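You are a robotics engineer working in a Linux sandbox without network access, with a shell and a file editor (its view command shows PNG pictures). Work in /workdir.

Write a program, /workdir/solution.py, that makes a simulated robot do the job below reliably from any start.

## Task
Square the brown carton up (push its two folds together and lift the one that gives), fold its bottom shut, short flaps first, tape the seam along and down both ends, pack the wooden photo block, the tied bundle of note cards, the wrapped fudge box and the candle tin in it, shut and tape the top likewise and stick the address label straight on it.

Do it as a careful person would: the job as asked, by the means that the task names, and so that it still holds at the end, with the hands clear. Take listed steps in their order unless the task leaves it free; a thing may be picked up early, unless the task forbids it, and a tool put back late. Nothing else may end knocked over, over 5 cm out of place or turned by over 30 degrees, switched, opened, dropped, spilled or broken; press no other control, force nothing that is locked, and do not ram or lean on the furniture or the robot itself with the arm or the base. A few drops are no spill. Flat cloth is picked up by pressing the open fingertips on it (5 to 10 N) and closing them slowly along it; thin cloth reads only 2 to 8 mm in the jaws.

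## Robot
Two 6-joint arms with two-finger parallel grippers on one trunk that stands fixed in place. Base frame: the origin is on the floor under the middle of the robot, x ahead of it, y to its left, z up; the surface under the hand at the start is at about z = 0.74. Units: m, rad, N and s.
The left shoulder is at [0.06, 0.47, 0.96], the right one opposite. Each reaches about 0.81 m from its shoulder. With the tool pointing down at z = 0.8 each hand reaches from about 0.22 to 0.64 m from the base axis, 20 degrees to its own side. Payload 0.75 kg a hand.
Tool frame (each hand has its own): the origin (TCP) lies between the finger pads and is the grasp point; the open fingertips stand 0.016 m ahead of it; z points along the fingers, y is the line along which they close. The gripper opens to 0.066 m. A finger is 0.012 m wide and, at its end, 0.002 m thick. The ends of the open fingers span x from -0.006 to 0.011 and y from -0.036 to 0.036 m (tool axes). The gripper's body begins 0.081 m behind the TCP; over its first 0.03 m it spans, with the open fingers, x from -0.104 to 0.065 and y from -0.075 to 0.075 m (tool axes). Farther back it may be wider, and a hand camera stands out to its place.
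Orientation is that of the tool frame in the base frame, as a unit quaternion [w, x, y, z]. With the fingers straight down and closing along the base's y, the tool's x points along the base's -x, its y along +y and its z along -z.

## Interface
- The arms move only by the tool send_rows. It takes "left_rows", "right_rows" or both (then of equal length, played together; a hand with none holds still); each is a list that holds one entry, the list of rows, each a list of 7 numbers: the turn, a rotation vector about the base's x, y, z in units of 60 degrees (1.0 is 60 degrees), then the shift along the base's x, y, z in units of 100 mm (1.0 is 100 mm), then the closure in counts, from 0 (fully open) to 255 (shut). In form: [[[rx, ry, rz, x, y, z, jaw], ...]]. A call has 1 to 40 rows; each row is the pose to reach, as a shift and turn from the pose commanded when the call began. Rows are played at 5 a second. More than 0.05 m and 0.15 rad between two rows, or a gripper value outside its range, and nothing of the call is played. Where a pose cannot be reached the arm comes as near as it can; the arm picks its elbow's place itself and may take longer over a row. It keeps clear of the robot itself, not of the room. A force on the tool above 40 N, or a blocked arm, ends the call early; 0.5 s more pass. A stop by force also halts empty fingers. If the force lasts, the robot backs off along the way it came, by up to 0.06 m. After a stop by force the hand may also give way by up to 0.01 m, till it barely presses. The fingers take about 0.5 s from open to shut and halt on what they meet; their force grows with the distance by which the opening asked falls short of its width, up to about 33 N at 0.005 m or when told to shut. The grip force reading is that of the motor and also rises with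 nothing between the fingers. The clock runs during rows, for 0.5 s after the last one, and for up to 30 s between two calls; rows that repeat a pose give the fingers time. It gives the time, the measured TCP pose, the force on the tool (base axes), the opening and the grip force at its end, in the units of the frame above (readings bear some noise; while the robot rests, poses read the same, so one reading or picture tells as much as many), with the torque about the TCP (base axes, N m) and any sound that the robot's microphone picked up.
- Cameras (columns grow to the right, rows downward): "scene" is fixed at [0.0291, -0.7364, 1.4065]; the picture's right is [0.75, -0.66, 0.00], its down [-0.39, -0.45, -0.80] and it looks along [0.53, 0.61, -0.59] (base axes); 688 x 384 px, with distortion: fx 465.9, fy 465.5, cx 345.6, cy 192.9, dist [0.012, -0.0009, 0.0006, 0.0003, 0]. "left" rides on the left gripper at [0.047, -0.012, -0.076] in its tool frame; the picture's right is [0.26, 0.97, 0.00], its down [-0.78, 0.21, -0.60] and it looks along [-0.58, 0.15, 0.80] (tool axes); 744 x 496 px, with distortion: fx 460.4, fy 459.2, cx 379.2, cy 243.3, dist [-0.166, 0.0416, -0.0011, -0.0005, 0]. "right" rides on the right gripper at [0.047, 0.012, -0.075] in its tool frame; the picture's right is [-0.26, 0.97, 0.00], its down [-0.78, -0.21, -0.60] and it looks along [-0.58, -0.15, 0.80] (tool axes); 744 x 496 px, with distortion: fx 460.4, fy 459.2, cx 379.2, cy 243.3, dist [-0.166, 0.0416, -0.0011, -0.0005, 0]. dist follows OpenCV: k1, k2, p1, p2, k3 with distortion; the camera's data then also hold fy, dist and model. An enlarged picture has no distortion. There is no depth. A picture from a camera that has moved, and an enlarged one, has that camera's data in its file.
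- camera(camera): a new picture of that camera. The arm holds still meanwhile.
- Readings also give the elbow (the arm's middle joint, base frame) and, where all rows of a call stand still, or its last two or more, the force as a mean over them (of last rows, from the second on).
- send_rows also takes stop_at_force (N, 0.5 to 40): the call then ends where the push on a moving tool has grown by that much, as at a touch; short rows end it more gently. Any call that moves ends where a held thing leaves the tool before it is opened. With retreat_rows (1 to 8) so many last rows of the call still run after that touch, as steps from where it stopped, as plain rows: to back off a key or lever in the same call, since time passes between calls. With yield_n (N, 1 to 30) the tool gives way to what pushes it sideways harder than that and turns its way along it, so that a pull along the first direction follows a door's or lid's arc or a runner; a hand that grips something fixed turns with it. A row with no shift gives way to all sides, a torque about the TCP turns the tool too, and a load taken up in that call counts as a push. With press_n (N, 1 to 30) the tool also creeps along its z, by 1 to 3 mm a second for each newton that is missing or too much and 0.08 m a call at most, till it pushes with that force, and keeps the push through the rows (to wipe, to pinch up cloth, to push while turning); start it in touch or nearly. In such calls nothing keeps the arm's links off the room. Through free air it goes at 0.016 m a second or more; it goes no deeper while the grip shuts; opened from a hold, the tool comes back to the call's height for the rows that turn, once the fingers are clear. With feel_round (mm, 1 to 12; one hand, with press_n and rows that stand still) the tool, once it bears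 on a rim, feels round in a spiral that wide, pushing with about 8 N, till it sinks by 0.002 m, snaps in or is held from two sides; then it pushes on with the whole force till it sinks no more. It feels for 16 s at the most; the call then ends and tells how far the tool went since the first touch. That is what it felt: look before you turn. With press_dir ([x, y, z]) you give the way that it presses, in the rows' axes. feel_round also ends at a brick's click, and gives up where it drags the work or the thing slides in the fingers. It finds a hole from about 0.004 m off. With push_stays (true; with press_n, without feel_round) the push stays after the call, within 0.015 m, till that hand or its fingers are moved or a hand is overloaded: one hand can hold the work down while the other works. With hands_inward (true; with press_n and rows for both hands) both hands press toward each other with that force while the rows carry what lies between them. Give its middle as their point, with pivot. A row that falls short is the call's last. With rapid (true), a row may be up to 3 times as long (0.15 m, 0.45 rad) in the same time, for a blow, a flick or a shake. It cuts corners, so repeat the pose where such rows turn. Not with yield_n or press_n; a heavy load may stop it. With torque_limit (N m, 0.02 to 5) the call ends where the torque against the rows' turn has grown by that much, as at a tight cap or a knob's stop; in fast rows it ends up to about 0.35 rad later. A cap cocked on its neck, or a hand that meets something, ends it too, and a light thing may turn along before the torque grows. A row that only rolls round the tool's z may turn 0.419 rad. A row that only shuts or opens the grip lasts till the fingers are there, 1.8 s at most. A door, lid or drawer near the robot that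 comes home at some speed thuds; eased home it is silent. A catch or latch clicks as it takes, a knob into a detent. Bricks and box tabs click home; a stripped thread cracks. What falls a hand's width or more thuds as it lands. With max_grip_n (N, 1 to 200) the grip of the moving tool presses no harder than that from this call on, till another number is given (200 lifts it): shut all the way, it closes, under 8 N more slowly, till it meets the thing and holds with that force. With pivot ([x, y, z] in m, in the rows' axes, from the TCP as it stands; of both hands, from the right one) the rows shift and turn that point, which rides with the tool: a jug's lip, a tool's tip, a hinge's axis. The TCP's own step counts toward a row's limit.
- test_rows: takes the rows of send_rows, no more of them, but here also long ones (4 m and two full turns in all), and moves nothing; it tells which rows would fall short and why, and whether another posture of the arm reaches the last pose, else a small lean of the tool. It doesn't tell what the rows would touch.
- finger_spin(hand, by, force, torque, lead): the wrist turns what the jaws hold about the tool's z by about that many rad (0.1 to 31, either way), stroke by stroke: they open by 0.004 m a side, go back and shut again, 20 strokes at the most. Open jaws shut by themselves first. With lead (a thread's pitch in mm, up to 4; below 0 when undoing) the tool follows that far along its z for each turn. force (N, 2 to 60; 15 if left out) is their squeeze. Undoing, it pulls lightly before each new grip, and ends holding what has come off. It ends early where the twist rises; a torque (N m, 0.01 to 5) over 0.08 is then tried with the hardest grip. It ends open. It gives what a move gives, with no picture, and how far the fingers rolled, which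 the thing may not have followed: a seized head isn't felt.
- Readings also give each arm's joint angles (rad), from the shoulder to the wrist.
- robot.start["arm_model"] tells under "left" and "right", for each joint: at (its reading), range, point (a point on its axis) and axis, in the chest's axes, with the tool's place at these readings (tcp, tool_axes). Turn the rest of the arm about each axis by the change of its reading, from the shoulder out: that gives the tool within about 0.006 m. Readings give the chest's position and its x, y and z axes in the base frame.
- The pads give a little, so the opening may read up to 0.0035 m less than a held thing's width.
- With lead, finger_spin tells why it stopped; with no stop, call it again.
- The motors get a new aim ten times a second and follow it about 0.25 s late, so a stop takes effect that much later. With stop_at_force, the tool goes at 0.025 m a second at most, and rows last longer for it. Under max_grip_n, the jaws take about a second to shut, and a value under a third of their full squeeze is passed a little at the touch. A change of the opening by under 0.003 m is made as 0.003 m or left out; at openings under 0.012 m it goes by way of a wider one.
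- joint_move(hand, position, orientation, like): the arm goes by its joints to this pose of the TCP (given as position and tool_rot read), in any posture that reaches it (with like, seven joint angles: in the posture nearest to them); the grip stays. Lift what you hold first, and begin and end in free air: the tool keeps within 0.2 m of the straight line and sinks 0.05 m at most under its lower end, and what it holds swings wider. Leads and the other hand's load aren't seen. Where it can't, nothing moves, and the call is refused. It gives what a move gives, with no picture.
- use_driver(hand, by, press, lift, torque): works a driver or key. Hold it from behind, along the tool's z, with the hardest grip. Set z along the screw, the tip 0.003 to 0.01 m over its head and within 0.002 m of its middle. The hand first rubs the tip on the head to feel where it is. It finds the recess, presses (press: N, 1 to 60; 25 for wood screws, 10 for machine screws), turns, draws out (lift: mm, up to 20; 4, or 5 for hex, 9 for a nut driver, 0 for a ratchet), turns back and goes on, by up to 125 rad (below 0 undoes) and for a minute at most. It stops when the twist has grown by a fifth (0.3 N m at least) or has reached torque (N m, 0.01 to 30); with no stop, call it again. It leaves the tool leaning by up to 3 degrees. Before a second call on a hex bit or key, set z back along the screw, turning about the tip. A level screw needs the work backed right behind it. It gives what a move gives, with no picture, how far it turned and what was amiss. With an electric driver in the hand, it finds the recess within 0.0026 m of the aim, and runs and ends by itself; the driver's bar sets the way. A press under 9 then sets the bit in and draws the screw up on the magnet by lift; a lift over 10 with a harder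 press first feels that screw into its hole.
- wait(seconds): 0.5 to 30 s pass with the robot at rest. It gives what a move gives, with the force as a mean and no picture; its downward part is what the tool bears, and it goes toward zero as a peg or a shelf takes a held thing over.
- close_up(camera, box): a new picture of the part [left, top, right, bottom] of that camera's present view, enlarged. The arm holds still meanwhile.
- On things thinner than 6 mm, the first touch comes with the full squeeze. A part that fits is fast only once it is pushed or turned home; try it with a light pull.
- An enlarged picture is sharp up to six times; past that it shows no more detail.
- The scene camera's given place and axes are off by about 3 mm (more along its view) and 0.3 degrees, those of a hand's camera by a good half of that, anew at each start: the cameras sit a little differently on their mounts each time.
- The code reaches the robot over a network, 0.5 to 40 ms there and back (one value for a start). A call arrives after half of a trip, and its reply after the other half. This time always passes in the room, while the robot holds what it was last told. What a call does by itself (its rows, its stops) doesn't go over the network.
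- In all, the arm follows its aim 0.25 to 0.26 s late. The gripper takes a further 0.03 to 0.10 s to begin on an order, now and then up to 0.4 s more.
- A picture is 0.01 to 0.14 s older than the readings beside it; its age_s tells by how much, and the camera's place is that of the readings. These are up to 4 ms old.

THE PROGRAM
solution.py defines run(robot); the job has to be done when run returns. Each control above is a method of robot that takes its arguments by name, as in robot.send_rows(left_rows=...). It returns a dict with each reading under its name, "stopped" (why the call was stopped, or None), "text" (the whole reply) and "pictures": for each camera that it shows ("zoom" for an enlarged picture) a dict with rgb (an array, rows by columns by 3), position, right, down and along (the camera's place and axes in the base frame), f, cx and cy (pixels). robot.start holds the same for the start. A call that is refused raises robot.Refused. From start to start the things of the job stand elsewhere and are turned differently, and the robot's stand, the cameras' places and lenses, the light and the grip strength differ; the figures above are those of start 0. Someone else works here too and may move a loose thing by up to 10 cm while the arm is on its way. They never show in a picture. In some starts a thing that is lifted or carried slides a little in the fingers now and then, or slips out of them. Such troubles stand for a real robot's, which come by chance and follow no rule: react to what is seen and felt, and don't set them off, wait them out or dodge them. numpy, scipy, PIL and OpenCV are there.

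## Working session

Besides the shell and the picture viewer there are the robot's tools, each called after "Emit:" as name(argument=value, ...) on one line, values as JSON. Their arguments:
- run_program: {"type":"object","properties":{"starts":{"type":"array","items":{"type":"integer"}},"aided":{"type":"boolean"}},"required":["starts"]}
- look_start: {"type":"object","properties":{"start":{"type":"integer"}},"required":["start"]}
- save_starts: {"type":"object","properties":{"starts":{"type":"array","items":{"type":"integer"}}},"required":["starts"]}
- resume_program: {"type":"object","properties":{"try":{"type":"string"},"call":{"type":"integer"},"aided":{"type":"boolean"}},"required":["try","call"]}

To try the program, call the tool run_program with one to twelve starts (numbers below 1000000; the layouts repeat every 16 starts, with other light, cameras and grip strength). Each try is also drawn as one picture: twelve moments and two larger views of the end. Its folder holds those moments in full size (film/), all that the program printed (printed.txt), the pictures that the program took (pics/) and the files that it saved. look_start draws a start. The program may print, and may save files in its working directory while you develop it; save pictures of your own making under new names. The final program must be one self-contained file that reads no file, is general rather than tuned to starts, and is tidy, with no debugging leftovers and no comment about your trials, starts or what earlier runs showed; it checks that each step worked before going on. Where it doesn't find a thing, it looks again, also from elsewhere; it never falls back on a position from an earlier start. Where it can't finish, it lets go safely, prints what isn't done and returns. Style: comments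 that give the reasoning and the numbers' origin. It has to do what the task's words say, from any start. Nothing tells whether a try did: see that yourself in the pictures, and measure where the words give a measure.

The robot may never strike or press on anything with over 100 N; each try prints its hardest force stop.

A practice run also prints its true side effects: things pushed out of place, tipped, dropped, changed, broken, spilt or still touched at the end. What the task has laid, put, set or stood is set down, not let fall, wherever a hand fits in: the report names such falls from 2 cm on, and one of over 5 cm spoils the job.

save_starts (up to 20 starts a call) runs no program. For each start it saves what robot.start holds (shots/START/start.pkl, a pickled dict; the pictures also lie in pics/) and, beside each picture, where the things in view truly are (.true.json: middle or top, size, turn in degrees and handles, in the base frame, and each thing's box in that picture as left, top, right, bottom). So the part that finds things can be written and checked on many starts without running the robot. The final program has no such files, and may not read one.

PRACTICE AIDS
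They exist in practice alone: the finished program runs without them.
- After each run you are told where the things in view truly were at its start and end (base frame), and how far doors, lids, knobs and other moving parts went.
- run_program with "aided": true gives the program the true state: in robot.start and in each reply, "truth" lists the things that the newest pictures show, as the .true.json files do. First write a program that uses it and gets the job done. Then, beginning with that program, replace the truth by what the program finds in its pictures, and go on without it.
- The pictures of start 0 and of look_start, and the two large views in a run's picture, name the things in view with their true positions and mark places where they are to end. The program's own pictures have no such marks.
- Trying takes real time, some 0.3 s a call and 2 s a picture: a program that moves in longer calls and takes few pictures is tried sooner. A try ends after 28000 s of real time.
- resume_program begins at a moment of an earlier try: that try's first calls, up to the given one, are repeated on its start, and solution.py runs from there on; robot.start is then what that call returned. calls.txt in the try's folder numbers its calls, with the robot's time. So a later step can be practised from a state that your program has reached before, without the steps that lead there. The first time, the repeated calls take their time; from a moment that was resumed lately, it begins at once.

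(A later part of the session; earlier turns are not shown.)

```bash
cd /workdir && cat runs/056_start11/out.txt && ls && ls runs | tail -20
```

```text
  [230] ! ['heard: rip, rip, rip']
[230] (-0.1, 0.179, -58) [-99.3   0.9 176.3] al -57.1
[232] (-0.122, 0.155, -58) [-123.5    0.5  156.3] al -57.4
[233] (-0.114, 0.155, -58) [-116.3   -1.   149.7] al -58.6
[234] (-0.114, 0.13, -58) [-116.    -0.2  129.5] al -57.3
[235] (-0.114, 0.101, -58) [-116.    -0.2  100.5] al -57.3
  [236] ! ['heard: snap']
[236] (-0.114, 0.101, -46) [-114.5   -0.4   96.3] al -46.7
  [240] ! ['heard: rip']
[240] (-0.03, 0.179, -20) [-31.3   1.4 183.7] al -19.7
  [241] ! ['heard: rip, rip, rip']
[241] (-0.1, 0.179, -58) [-99.5   0.9 179.4] al -57.3
[243] (-0.122, 0.155, -58) [-122.8    0.2  155.8] al -57.2
[244] (-0.114, 0.155, -58) [-116.2   -2.3  148.2] al -58.4
[245] (-0.114, 0.13, -58) [-116.2   -0.3  129. ] al -57.4
[246] (-0.114, 0.10700000000000001, -58) [-116.1   -0.1  105.9] al -57.4
[247] (-0.114, 0.10700000000000001, -46) [-114.2   -1.4  101.9] al -46.5
[248] (-0.114, 0.10700000000000001, -42) [-114.    -0.8  102.7] al -42.9
[249] (-0.114, 0.10700000000000001, -38) [-116.2   -1.4  106.8] al -39.1
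[250] (-0.114, 0.10700000000000001, -34) [-119.5   -1.9  109.1] al -34.9
[251] (-0.114, 0.10700000000000001, -30) [-122.6   -1.4  110.5] al -30.9
  [255] ! ['heard: snap, rip']
[255] (-0.03, 0.179, -20) [-30.9   4.  183.5] al -19.5
  [256] ! ['heard: rip, rip, rip']
[256] (-0.1, 0.179, -58) [-99.1   2.1 179.6] al -57.5
[258] (-0.122, 0.155, -58) [-122.3    0.4  156.9] al -57.4
  [259] ! ['heard: rip']
[259] (-0.114, 0.155, -58) [-116.    -0.9  150.7] al -58.4
[260] (-0.114, 0.13, -58) [-116.2    0.6  130. ] al -57.4
[261] (-0.114, 0.11300000000000002, -58) [-115.9    0.7  113.2] al -57.3
[262] (-0.114, 0.11300000000000002, -46) [-114.1    0.4  108.4] al -46.4
[263] (-0.114, 0.11300000000000002, -42) [-113.6   -0.7  109.1] al -42.7
  [264] ! ['heard: snap']
[264] (-0.114, 0.11300000000000002, -38) [-114.5   -1.   111.1] al -38.8
[272]  ([0.313, -0.054, 0.859], -52.0, 90) bb=90.3 fb=90.1 lb=90.0 lw=87.7 rb=90.0
== mark taped call 272
build.sh
chk.py
des.py
dry.py
dv.py
e1.py
e10.py
e11.py
e12.py
e13.py
e14.py
e15.py
e16.py
e17.py
e18.py
e2.py
e20.py
e21.py
e22.py
e23.py
e24.py
e25.py
e26.py
e3.py
e4.py
e5.py
e6.py
e7.py
e8.py
e9.py
film.py
fit.py
g.py
gunlib.py
last.sh
layouts.py
lib.py
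mk.sh
mont.py
orth.py
pics
runs
scan1.py
scan2.py
sfm.py
shots
solution.py
src
start0
stiff.py
t1.py
t2.py
t3.py
t4.py
t5.py
v
vw.py
vz.py
044_start11
045_start11
046_start16
046_start17
046_start18
046_start19
046_start20
046_start21
046_start22
046_start23
047_start11
048_start11
049_start11
050_start11
051_start11
052_start11
053_start11
054_start11
055_start11
056_start11
```

```bash
cd /workdir && cat e26.py && cat gunlib.py
```

```text
RESUME=('052_start11','half')
def main(d,L,R):
    B=d.mem['B']; P=lambda *p:apply(B,p); ex,ey=B[:3,0],B[:3,1]; s=-ex; H=inv(pose((0.000,-0.0035,0)))@d.mem['H']; d.mem['H']=H; R.push_at=inv(H)[:3,3]; y=0.0
    def go(x,z,al,f=(0,0),say=True,**kw):
        R.push=-ex*f[0]-Z*f[1]; d.go(R,gun_at(P(x,y,z),s,al*DEG)@H,step=0.008,**kw)
        G=R.pose@inv(H)
        if say: print(f'[{d.n}]',(x,z,al),np.round(apply(inv(B),G[:3,3])*1e3,1),'al',round(math.degrees(math.asin(G[:3,0]@s)),1))
        return 'snap' in d.last['text']
    for k,depth in enumerate((0.068,0.062,0.056)):
        z=0.169-depth; al=-58
        if k: go(-0.15,0.21,-20,say=0); go(-0.03,0.2,-20,say=0); go(-0.03,0.179,-20,(0,3))
        go(-0.10,0.179,al,(0,3))
        go(-0.122,0.181,al,(0,0),0); go(-0.122,0.155,al); go(-0.114,0.155,al,(-2.5,0));
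        go(-0.114,0.13,al,(-2.5,1.5)); go(-0.114,z,al,(-2.5,1.5))
        for a in (-46,-42,-38,-34,-30):
            if go(-0.114,z,a,(-2.5,0)): break
        go(-0.14,z,-38,say=0)
    go(-0.16,0.21,-10,say=0)
    L.push=np.zeros(3); d.shift(L,Z*0.03+ey*0.03); d.shift(L,Z*0.03+ey*0.02-ex*0.08,jaw=OPEN)
    go(-0.05,0.25,0,say=0); d.swing(L,eye_pose(L,P(-0.27,0.08,0.2),P(-0.1,0,0.13),30*DEG)); d.look(L); d.cstate(); d.mark('taped')
def gun_frame(d):
    g=d.truth['red tape gun']; return pose(g['centre'],rot_z(g['yaw']*DEG))@pose((0.1455,-0.0475,0))
def gun_grip(tilt,u=-0.191,depth=0.021):
    # tool pose in the gun frame; the tips reach `depth` below the handle's middle
    z=vec(math.sin(tilt),0,-math.cos(tilt)); return at_tip(vec(u,0.031,0)+z*depth/math.cos(tilt),aim(z,Y))
def gun_at(p,s,alpha):
    # roller centre p, travel along s (horizontal), contact angle alpha against a level surface
    u=-Z*math.cos(alpha)+s*math.sin(alpha); w=np.cross(s,-Z); return pose(p,np.column_stack([u,np.cross(w,u),w]))
def szoom(d,p,half=60):
    u=(d.mem.get('sv') or d.mem.setdefault('sv',d.look(None))).project(p); u=np.clip(u,(half,half*.56),(688-half,384-half*.56)); return d.zoom(None,[u[0]-half,u[1]-half*.56,u[0]+half,u[1]+half*.56])
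def gstate(d,H=None):
    g=d.now.get('red tape gun')
    if not g: return print('   gun unseen')
    out=''
    if H is not None:
        G=d.right.pose@inv(H); out=f"centre err(uvw) {np.round((apply(inv(G),g['centre'])-(-0.1455,0.0475,0))*1e3,1)} handle err {np.round((apply(inv(G),g['handles'][0])-(-0.2388,0.031,0))*1e3,1)}"
    print('   gun',g['centre'],g['yaw'],g['tilt'],out,[k for k in d.now if 'tape' in k])
def stand_up(G,H,top,yaw1,to):
    P=[]; yaw0=math.atan2(G[1,0],G[0,0]); grip=(G@H)[:3,3]
    for th in np.arange(3,top+1,3)*DEG:
        Rm=rot_z(yaw0+(yaw1-yaw0)*min(1,th/(50*DEG)))@rot_y(th); F=pose((0,0,0),Rm); p=grip+(to-grip)*th/(top*DEG)-(F@H)[:3,3]; p[2]=TABLE-apply(F,(0.008,0,-0.029))[2]
        P.append(pose(p,Rm)@H)
    return P
def peek(d,a,eye,tgt,zmin=0.84):
    rng=np.random.default_rng(0); best=None
    for k in range(1500):
        e=eye+rng.normal(0,1,3)*0.1*k/1500; r=rng.uniform(-2,2); T=eye_pose(a,e,tgt,r); q=a.chain.ik(T)
        if a.chain.margin(q)<0.15 or abs(q[3])>2.3: continue
        Hp=apply(T,[(0,0,0.02),(-0.11,0,-0.12),(0.06,0,-0.09),(0,.08,-.09),(0,-.08,-.09)])
        if Hp[:,2].min()<zmin or Hp[:,0].max()>0.62: continue
        c=np.linalg.norm(e-eye)+0.02*abs(r)
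        if best is None or c<best[0]: best=(c,T)
    d.swing(a,best[1])
def carton_frame(d):
    c0,ex,ey=cframe(d); return pose(c0,np.column_stack([ex,ey,Z]))
def walls(d):
    F=carton_frame(d); print('    ',{k[13:]:np.round(apply(inv(F),t['pivot'])*1e3,1).tolist() for k,t in d.now.items() if 'wall' in k})
def rel(d,F,*arms):
    print('    ',*[f"{a.side[0]} tip {np.round(apply(inv(F),a.tip)*1e3,1)} lag {np.round(a.lag@F[:3,:3]*1e3,1)} F {np.round(a.force@F[:3,:3],1)} w {a.width}" for a in arms])
def box_frame(d,up='bottom'):
    # from the truth: origin under the box's middle, x along the seam (to the right wall), y to the back
    c=d.truth['brown carton']; f=np.array(c['centre']); ex=heading(c['yaw']*DEG); ey=np.cross(Z,ex)
    th=d.truth['brown carton left wall']['now']*DEG; s=1 if up=='bottom' else -1
    m=f+0.0717*(s*ey*math.sin(th)+ex*math.cos(th)); m[2]=TABLE
    return pose(m,np.column_stack([ex,ey,Z]))
def lean(B,ax,ay,yv):
    # fingers down, the hand leaning toward +x / +y of the frame by these angles (deg); closing along yv
    return aim(B[:3,:3]@-vec(math.tan(ax*DEG),math.tan(ay*DEG),1),B[:3,:3]@vec(*yv))
def grip_b(u=-0.185,depth=0.017,tilt=0):
    return gun_grip(tilt,u,depth)@pose(R=rot_z(math.pi))
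def rise(G,H,turn,to,top=63):
    # handle up, the nose on the table; the gun turns by `turn` meanwhile and the grip goes to `to`
    P=[]; yaw0=math.atan2(G[1,0],G[0,0]); grip=(G@H)[:3,3]
    for s in np.linspace(0,1,22)[1:]:
        F=pose((0,0,0),rot_z(yaw0+turn*s)@rot_y(s*top*DEG)); p=grip+(to-grip)*s-(F@H)[:3,3]; p[2]=TABLE-apply(F,(0.008,0,-0.029))[2]
        P.append(pose(p,F[:3,:3])@H)
    return P
def gun_path(arm,G,H,to,end,delta):
    yaw0=math.atan2(G[1,0],G[0,0]); grip=(G@H)[:3,3]; P=[]; T1=100*DEG
    for s in np.linspace(0,1,25):
        th=max(0,(s-0.3)/0.7); F=pose((0,0,0),rot_z(yaw0+(T1-yaw0)*np.interp(s,(0,0.3,1),(0,0.55,1)))@rot_y(th*63*DEG)@rot(X,-delta*max(0,1-th*2))); p=grip+(to-grip)*min(1,s/0.5)-(F@H)[:3,3]
        p[2]=TABLE-0.063*0-apply(F,(0.008,0,-0.029))[2] if th>0 else grip[2]-(F@H)[2,3]
        if 0<th<0.3: p[2]=(th*p[2]+(0.3-th)*(grip[2]-(F@H)[2,3]))/0.3 if False else p[2]
        P.append(pose(p,F[:3,:3])@H)
    y2=math.atan2(end[1,2],end[0,2])%(2*math.pi); p1=P[-1][:3,3]; p2=(end@H)[:3,3]; A=[]
    for s in np.linspace(0,1,25)[1:]:
        A.append(pose(p1+(p2-p1)*s+Z*0.04*math.sin(s*math.pi),rot_z(T1+(y2-T1)*s)@rot_y((63+27*min(1,2*s))*DEG)@H[:3,:3]))
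    return P,A
```

```bash
cd /workdir && cat src/a_base.py src/b_cam.py src/c_kin.py src/c_room.py
```

```text
import itertools
import math

import numpy as np
import cv2
from scipy.linalg import block_diag
from scipy.optimize import least_squares
from scipy.spatial.transform import Rotation

X, Y, Z = np.eye(3)
DEG = math.pi / 180
SIDES = ("left", "right")
TABLE = 0.74
OPEN, SHUT = 0, 255


class Failed(Exception):
    """A step did not work out."""


def vec(*a):
    return np.array(a, float)


def unit(v):
    v = np.asarray(v, float)
    return v / (np.linalg.norm(v) + 1e-12)


def rot(axis, angle=None):
    """Rotation matrix from an axis and angle, or from a rotation vector."""
    v = np.asarray(axis, float) if angle is None else unit(axis) * angle
    return cv2.Rodrigues(v.reshape(3, 1).copy())[0]


def rot_y(a):
    c, s = math.cos(a), math.sin(a)
    return np.array([[c, 0, s], [0, 1, 0], [-s, 0, c]])


def rot_z(a):
    c, s = math.cos(a), math.sin(a)
    return np.array([[c, -s, 0], [s, c, 0], [0, 0, 1]])


def rotvec(R):
    return Rotation.from_matrix(R).as_rotvec()


def pose(p=(0, 0, 0), R=None):
    T = np.eye(4)
    T[:3, 3] = p
    if R is not None:
        T[:3, :3] = R
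    return T


def inv(T):
    return pose(-T[:3, :3].T @ T[:3, 3], T[:3, :3].T)


def apply(T, p):
    return np.asarray(p, float) @ T[:3, :3].T + T[:3, 3]


def shifted(T, d):
    return pose(T[:3, 3] + d, T[:3, :3])


def turned(T, axis, angle, about):
    """The pose T after a turn about a line through the point `about`."""
    R = rot(axis, angle)
    return pose(about + R @ (T[:3, 3] - about), R @ T[:3, :3])


def aim(z, y):
    """Tool axes with the fingers along z, closing as nearly along y as that allows."""
    z = unit(z)
    x = unit(np.cross(y, z))
    return np.column_stack([x, np.cross(z, x), z])


def blend(A, B, s):
    R = rot(rotvec(B[:3, :3] @ A[:3, :3].T) * s) @ A[:3, :3]
    return pose(A[:3, 3] + s * (B[:3, 3] - A[:3, 3]), R)


def gap(A, B):
    """Distance and angle between two poses."""
    return np.linalg.norm(B[:3, 3] - A[:3, 3]), np.linalg.norm(rotvec(B[:3, :3] @ A[:3, :3].T))


def line(A, B, step=0.025, turn=0.1):
    """Poses from A (left out) to B in even steps."""
    d, a = gap(A, B)
    n = max(1, math.ceil(d / step), math.ceil(a / turn))
    return [blend(A, B, (i + 1) / n) for i in range(n)]


def wrap(a, period=2 * math.pi):
    return (a + period / 2) % period - period / 2


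def heading(a):
    return vec(math.cos(a), math.sin(a), 0)


class View:
    """One picture with its camera."""

    def __init__(self, pic):
        self.rgb = np.ascontiguousarray(pic["rgb"])
        self.h, self.w = self.rgb.shape[:2]
        axes = np.column_stack([pic["right"], pic["down"], pic["along"]])
        u, _, vt = np.linalg.svd(axes)
        self.T = pose(pic["position"], u @ vt)
        self.K = np.array([[pic["f"], 0, pic["cx"]], [0, pic.get("fy", pic["f"]), pic["cy"]], [0, 0, 1.0]])
        self.dist = np.array(pic.get("dist", np.zeros(5)), float)

    def project(self, pts, T=None):
        T = self.T if T is None else T
        c = (np.asarray(pts, float) - T[:3, 3]) @ T[:3, :3]
        depth = np.maximum(c[..., 2], 1e-3)
        x, y = c[..., 0] / depth, c[..., 1] / depth
        r2 = np.minimum(x * x + y * y, 2.0)
        k1, k2, p1, p2, k3 = self.dist
        s = 1 + r2 * (k1 + r2 * (k2 + r2 * k3))
        xd = x * s + 2 * p1 * x * y + p2 * (r2 + 2 * x * x)
        yd = y * s + p1 * (r2 + 2 * y * y) + 2 * p2 * x * y
        return np.stack([self.K[0, 0] * xd + self.K[0, 2], self.K[1, 1] * yd + self.K[1, 2]], -1)

    def rays(self, uv):
        n = cv2.undistortPointsIter(np.asarray(uv, float).reshape(-1, 1, 2), self.K, self.dist, None, None,
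                                    (cv2.TERM_CRITERIA_COUNT, 20, 0)).reshape(-1, 2)
        return np.c_[n, np.ones(len(n))] @ self.T[:3, :3].T

    def on_level(self, uv, z):
        d = self.rays(uv)
        return self.T[:3, 3] + d * ((z - self.T[2, 3]) / np.minimum(d[:, 2], -1e-3))[:, None]


class Chain:
    """Kinematics of one arm. Joint signs are those of the right arm; the left one's rolls are mirrored."""

    def __init__(self, model, chest, side):
        pts = np.array(model["point"], float)
        self.shoulder = pts[1] + chest
        self.sign = vec(1, 1, 1, 1, 1, 1) if side == "right" else vec(-1, 1, 1, -1, 1, -1)
        self.upper = np.linalg.norm(pts[3] - pts[1])
        self.fore = np.linalg.norm(pts[5] - pts[3])
        self.hand = np.linalg.norm(np.array(model["tcp"]) - pts[5])
        self.crank = math.acos((pts[3] - pts[1])[2] / self.upper) - model["at"][1]
        limits = np.delete(np.array(model["range"], float), 2, 0)
        self.low, self.high = limits[:, 0], limits[:, 1]

    def links(self, q):
        """Elbow, wrist, the tool's pose and the six joint axes."""
        R1 = rot_z(q[0])
        elbow = self.shoulder + (R1 @ rot_y(q[1] + self.crank))[:, 2] * self.upper
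        R3 = R1 @ rot_y(q[1] + q[2])
        wrist = elbow + R3[:, 2] * self.fore
        R4 = R3 @ rot_z(q[3])
        R6 = R4 @ rot_y(q[4]) @ rot_z(q[5])
        axes = np.array([Z, R1[:, 1], R1[:, 1], R3[:, 2], R4[:, 1], R6[:, 2]])
        return elbow, wrist, pose(wrist + R6[:, 2] * self.hand, R6), axes

    def fk(self, q):
        return self.links(q)[2]

    def ik(self, T, flip=False):
        """Elbow-up joint angles for a tool pose, or None out of reach. `flip` bends the wrist the other way."""
        d = T[:3, 3] - T[:3, 2] * self.hand - self.shoulder
        q1, r, far = math.atan2(d[1], d[0]), math.hypot(d[0], d[1]), math.sqrt(d @ d)
        c = (far ** 2 - self.upper ** 2 - self.fore ** 2) / (2 * self.upper * self.fore)
        if abs(c) > 1:
            return None
        bend = math.acos(c)
        q2 = math.atan2(r, d[2]) - math.atan2(self.fore * math.sin(bend), self.upper + self.fore * c) - self.crank
        q3 = bend + self.crank
        W = (rot_z(q1) @ rot_y(q2 + q3)).T @ T[:3, :3]
        q4, q5, q6 = math.atan2(W[1, 2], W[0, 2]), math.acos(max(-1, min(1, W[2, 2]))), math.atan2(W[2, 1], -W[2, 0])
        return vec(q1, q2, q3, wrap(q4 + math.pi), -q5, wrap(q6 + math.pi)) if flip else vec(q1, q2, q3, q4, q5, q6)

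    def margin(self, q):
        """Smallest distance to a joint limit; a straight elbow and a straight wrist count as limits."""
        if q is None:
            return -1.0
        return min((q - self.low).min(), (self.high - q).min(), q[2] - self.crank - 0.2, abs(q[4]) - 0.15)

    def weight_torques(self, q, load=0.0, at=(0, 0, 0)):
        """Joint torques from gravity, with rough link masses for an arm of this size and a load in the hand."""
        elbow, wrist, T, axes = self.links(q)
        joints = np.array([self.shoulder, self.shoulder, elbow, wrist, wrist, wrist])
        lumps = [(0.8, 0.3 * self.shoulder + 0.7 * elbow, 2), (1.1, (elbow + wrist) / 2, 3),
                 (1.0, apply(T, (-0.008, 0, -0.125)), 6), (load, apply(T, at), 6)]
        torque = np.zeros(6)
        for mass, p, n in lumps:
            arm = p - joints[:n]
            torque[:n] += 9.81 * mass * (axes[:n, 1] * arm[:, 0] - axes[:n, 0] * arm[:, 1])
        return torque

    def push_torques(self, q, force, at):
        """Joint torques that exert `force` at the point `at` (tool axes)."""
        elbow, wrist, T, axes = self.links(q)
        joints = np.array([self.shoulder, self.shoulder, elbow, wrist, wrist, wrist])
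        return (axes * np.cross(apply(T, at) - joints, force)).sum(1)


class Solid:
    """A box with half sizes `half` at the pose T; `round_` rounds its upright edges, up to a cylinder."""

    def __init__(self, T, half, round_=0.0):
        self.T, self.half, self.round = T, np.array(half, float), round_

    def distance(self, points):
        q = np.abs((points - self.T[:3, 3]) @ self.T[:3, :3]) - self.half
        xy = q[:, :2] + self.round
        flat = np.linalg.norm(np.maximum(xy, 0), axis=1) + np.minimum(xy.max(1), 0) - self.round
        return np.hypot(np.maximum(flat, 0), np.maximum(q[:, 2], 0)) + np.minimum(np.maximum(flat, q[:, 2]), 0)

    def moved(self, T):
        return Solid(T @ self.T, self.half, self.round)

    def skin(self, step=0.02):
        """Points on the surface."""
        grid = np.stack(np.meshgrid(*[np.linspace(-h, h, math.ceil(2 * h / step) + 1) for h in self.half]), -1)
        p = grid.reshape(-1, 3)
        p = p[(np.abs(p) > self.half - 1e-9).any(1)]
        core = np.clip(p[:, :2], self.round - self.half[:2], self.half[:2] - self.round)
        out = p[:, :2] - core
        p[:, :2] = core + out * np.minimum(1, self.round / (np.linalg.norm(out, axis=1, keepdims=True) + 1e-9))
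        return apply(self.T, p)


def block(x0, x1, y0, y1, z0, z1, round_=0.0):
    return Solid(pose(vec(x0 + x1, y0 + y1, z0 + z1) / 2), vec(x1 - x0, y1 - y0, z1 - z0) / 2, round_)


TIP = 0.016  # the fingertips stand this far ahead of the TCP
# A finger in sections: distance behind its tip, half width along the tool's x, thickness along y.
FINGER = [(0.0, 0.006, 0.002), (0.068, 0.028, 0.028), (0.09, 0.02, 0.03)]
# The rest of the hand in tool axes, from the data sheet's bounds: finger rail, hand camera, bracket, motors.
HAND = [block(-0.02, 0.02, -0.075, 0.075, -0.102, -0.076), block(0.028, 0.065, -0.026, 0.026, -0.097, -0.064),
        block(-0.104, -0.062, -0.022, 0.022, -0.14, -0.095), block(-0.07, 0.0, -0.022, 0.022, -0.16, -0.125),
        block(-0.028, 0.028, -0.032, 0.032, -0.22, -0.1)]
HAND_SKIN = np.concatenate([part.skin(0.025) for part in HAND])


def finger_skin(width, beyond=0.0):
    """Points on both fingers in tool axes, from `beyond` behind the tips on."""
    back, half, thick = np.transpose(FINGER)
    return np.array([(s * np.interp(b, back, half), side * (width / 2 + t * np.interp(b, back, thick)), TIP - b)
                     for b in (0.0, 0.01, 0.02, 0.035, 0.05, 0.068, 0.09) if b >= beyond
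                     for s in (-1, 0, 1) for t in (0, 1) for side in (-1, 1)])


def clearance(points, solids):
    return min([solid.distance(points).min() for solid in solids], default=1.0)
```

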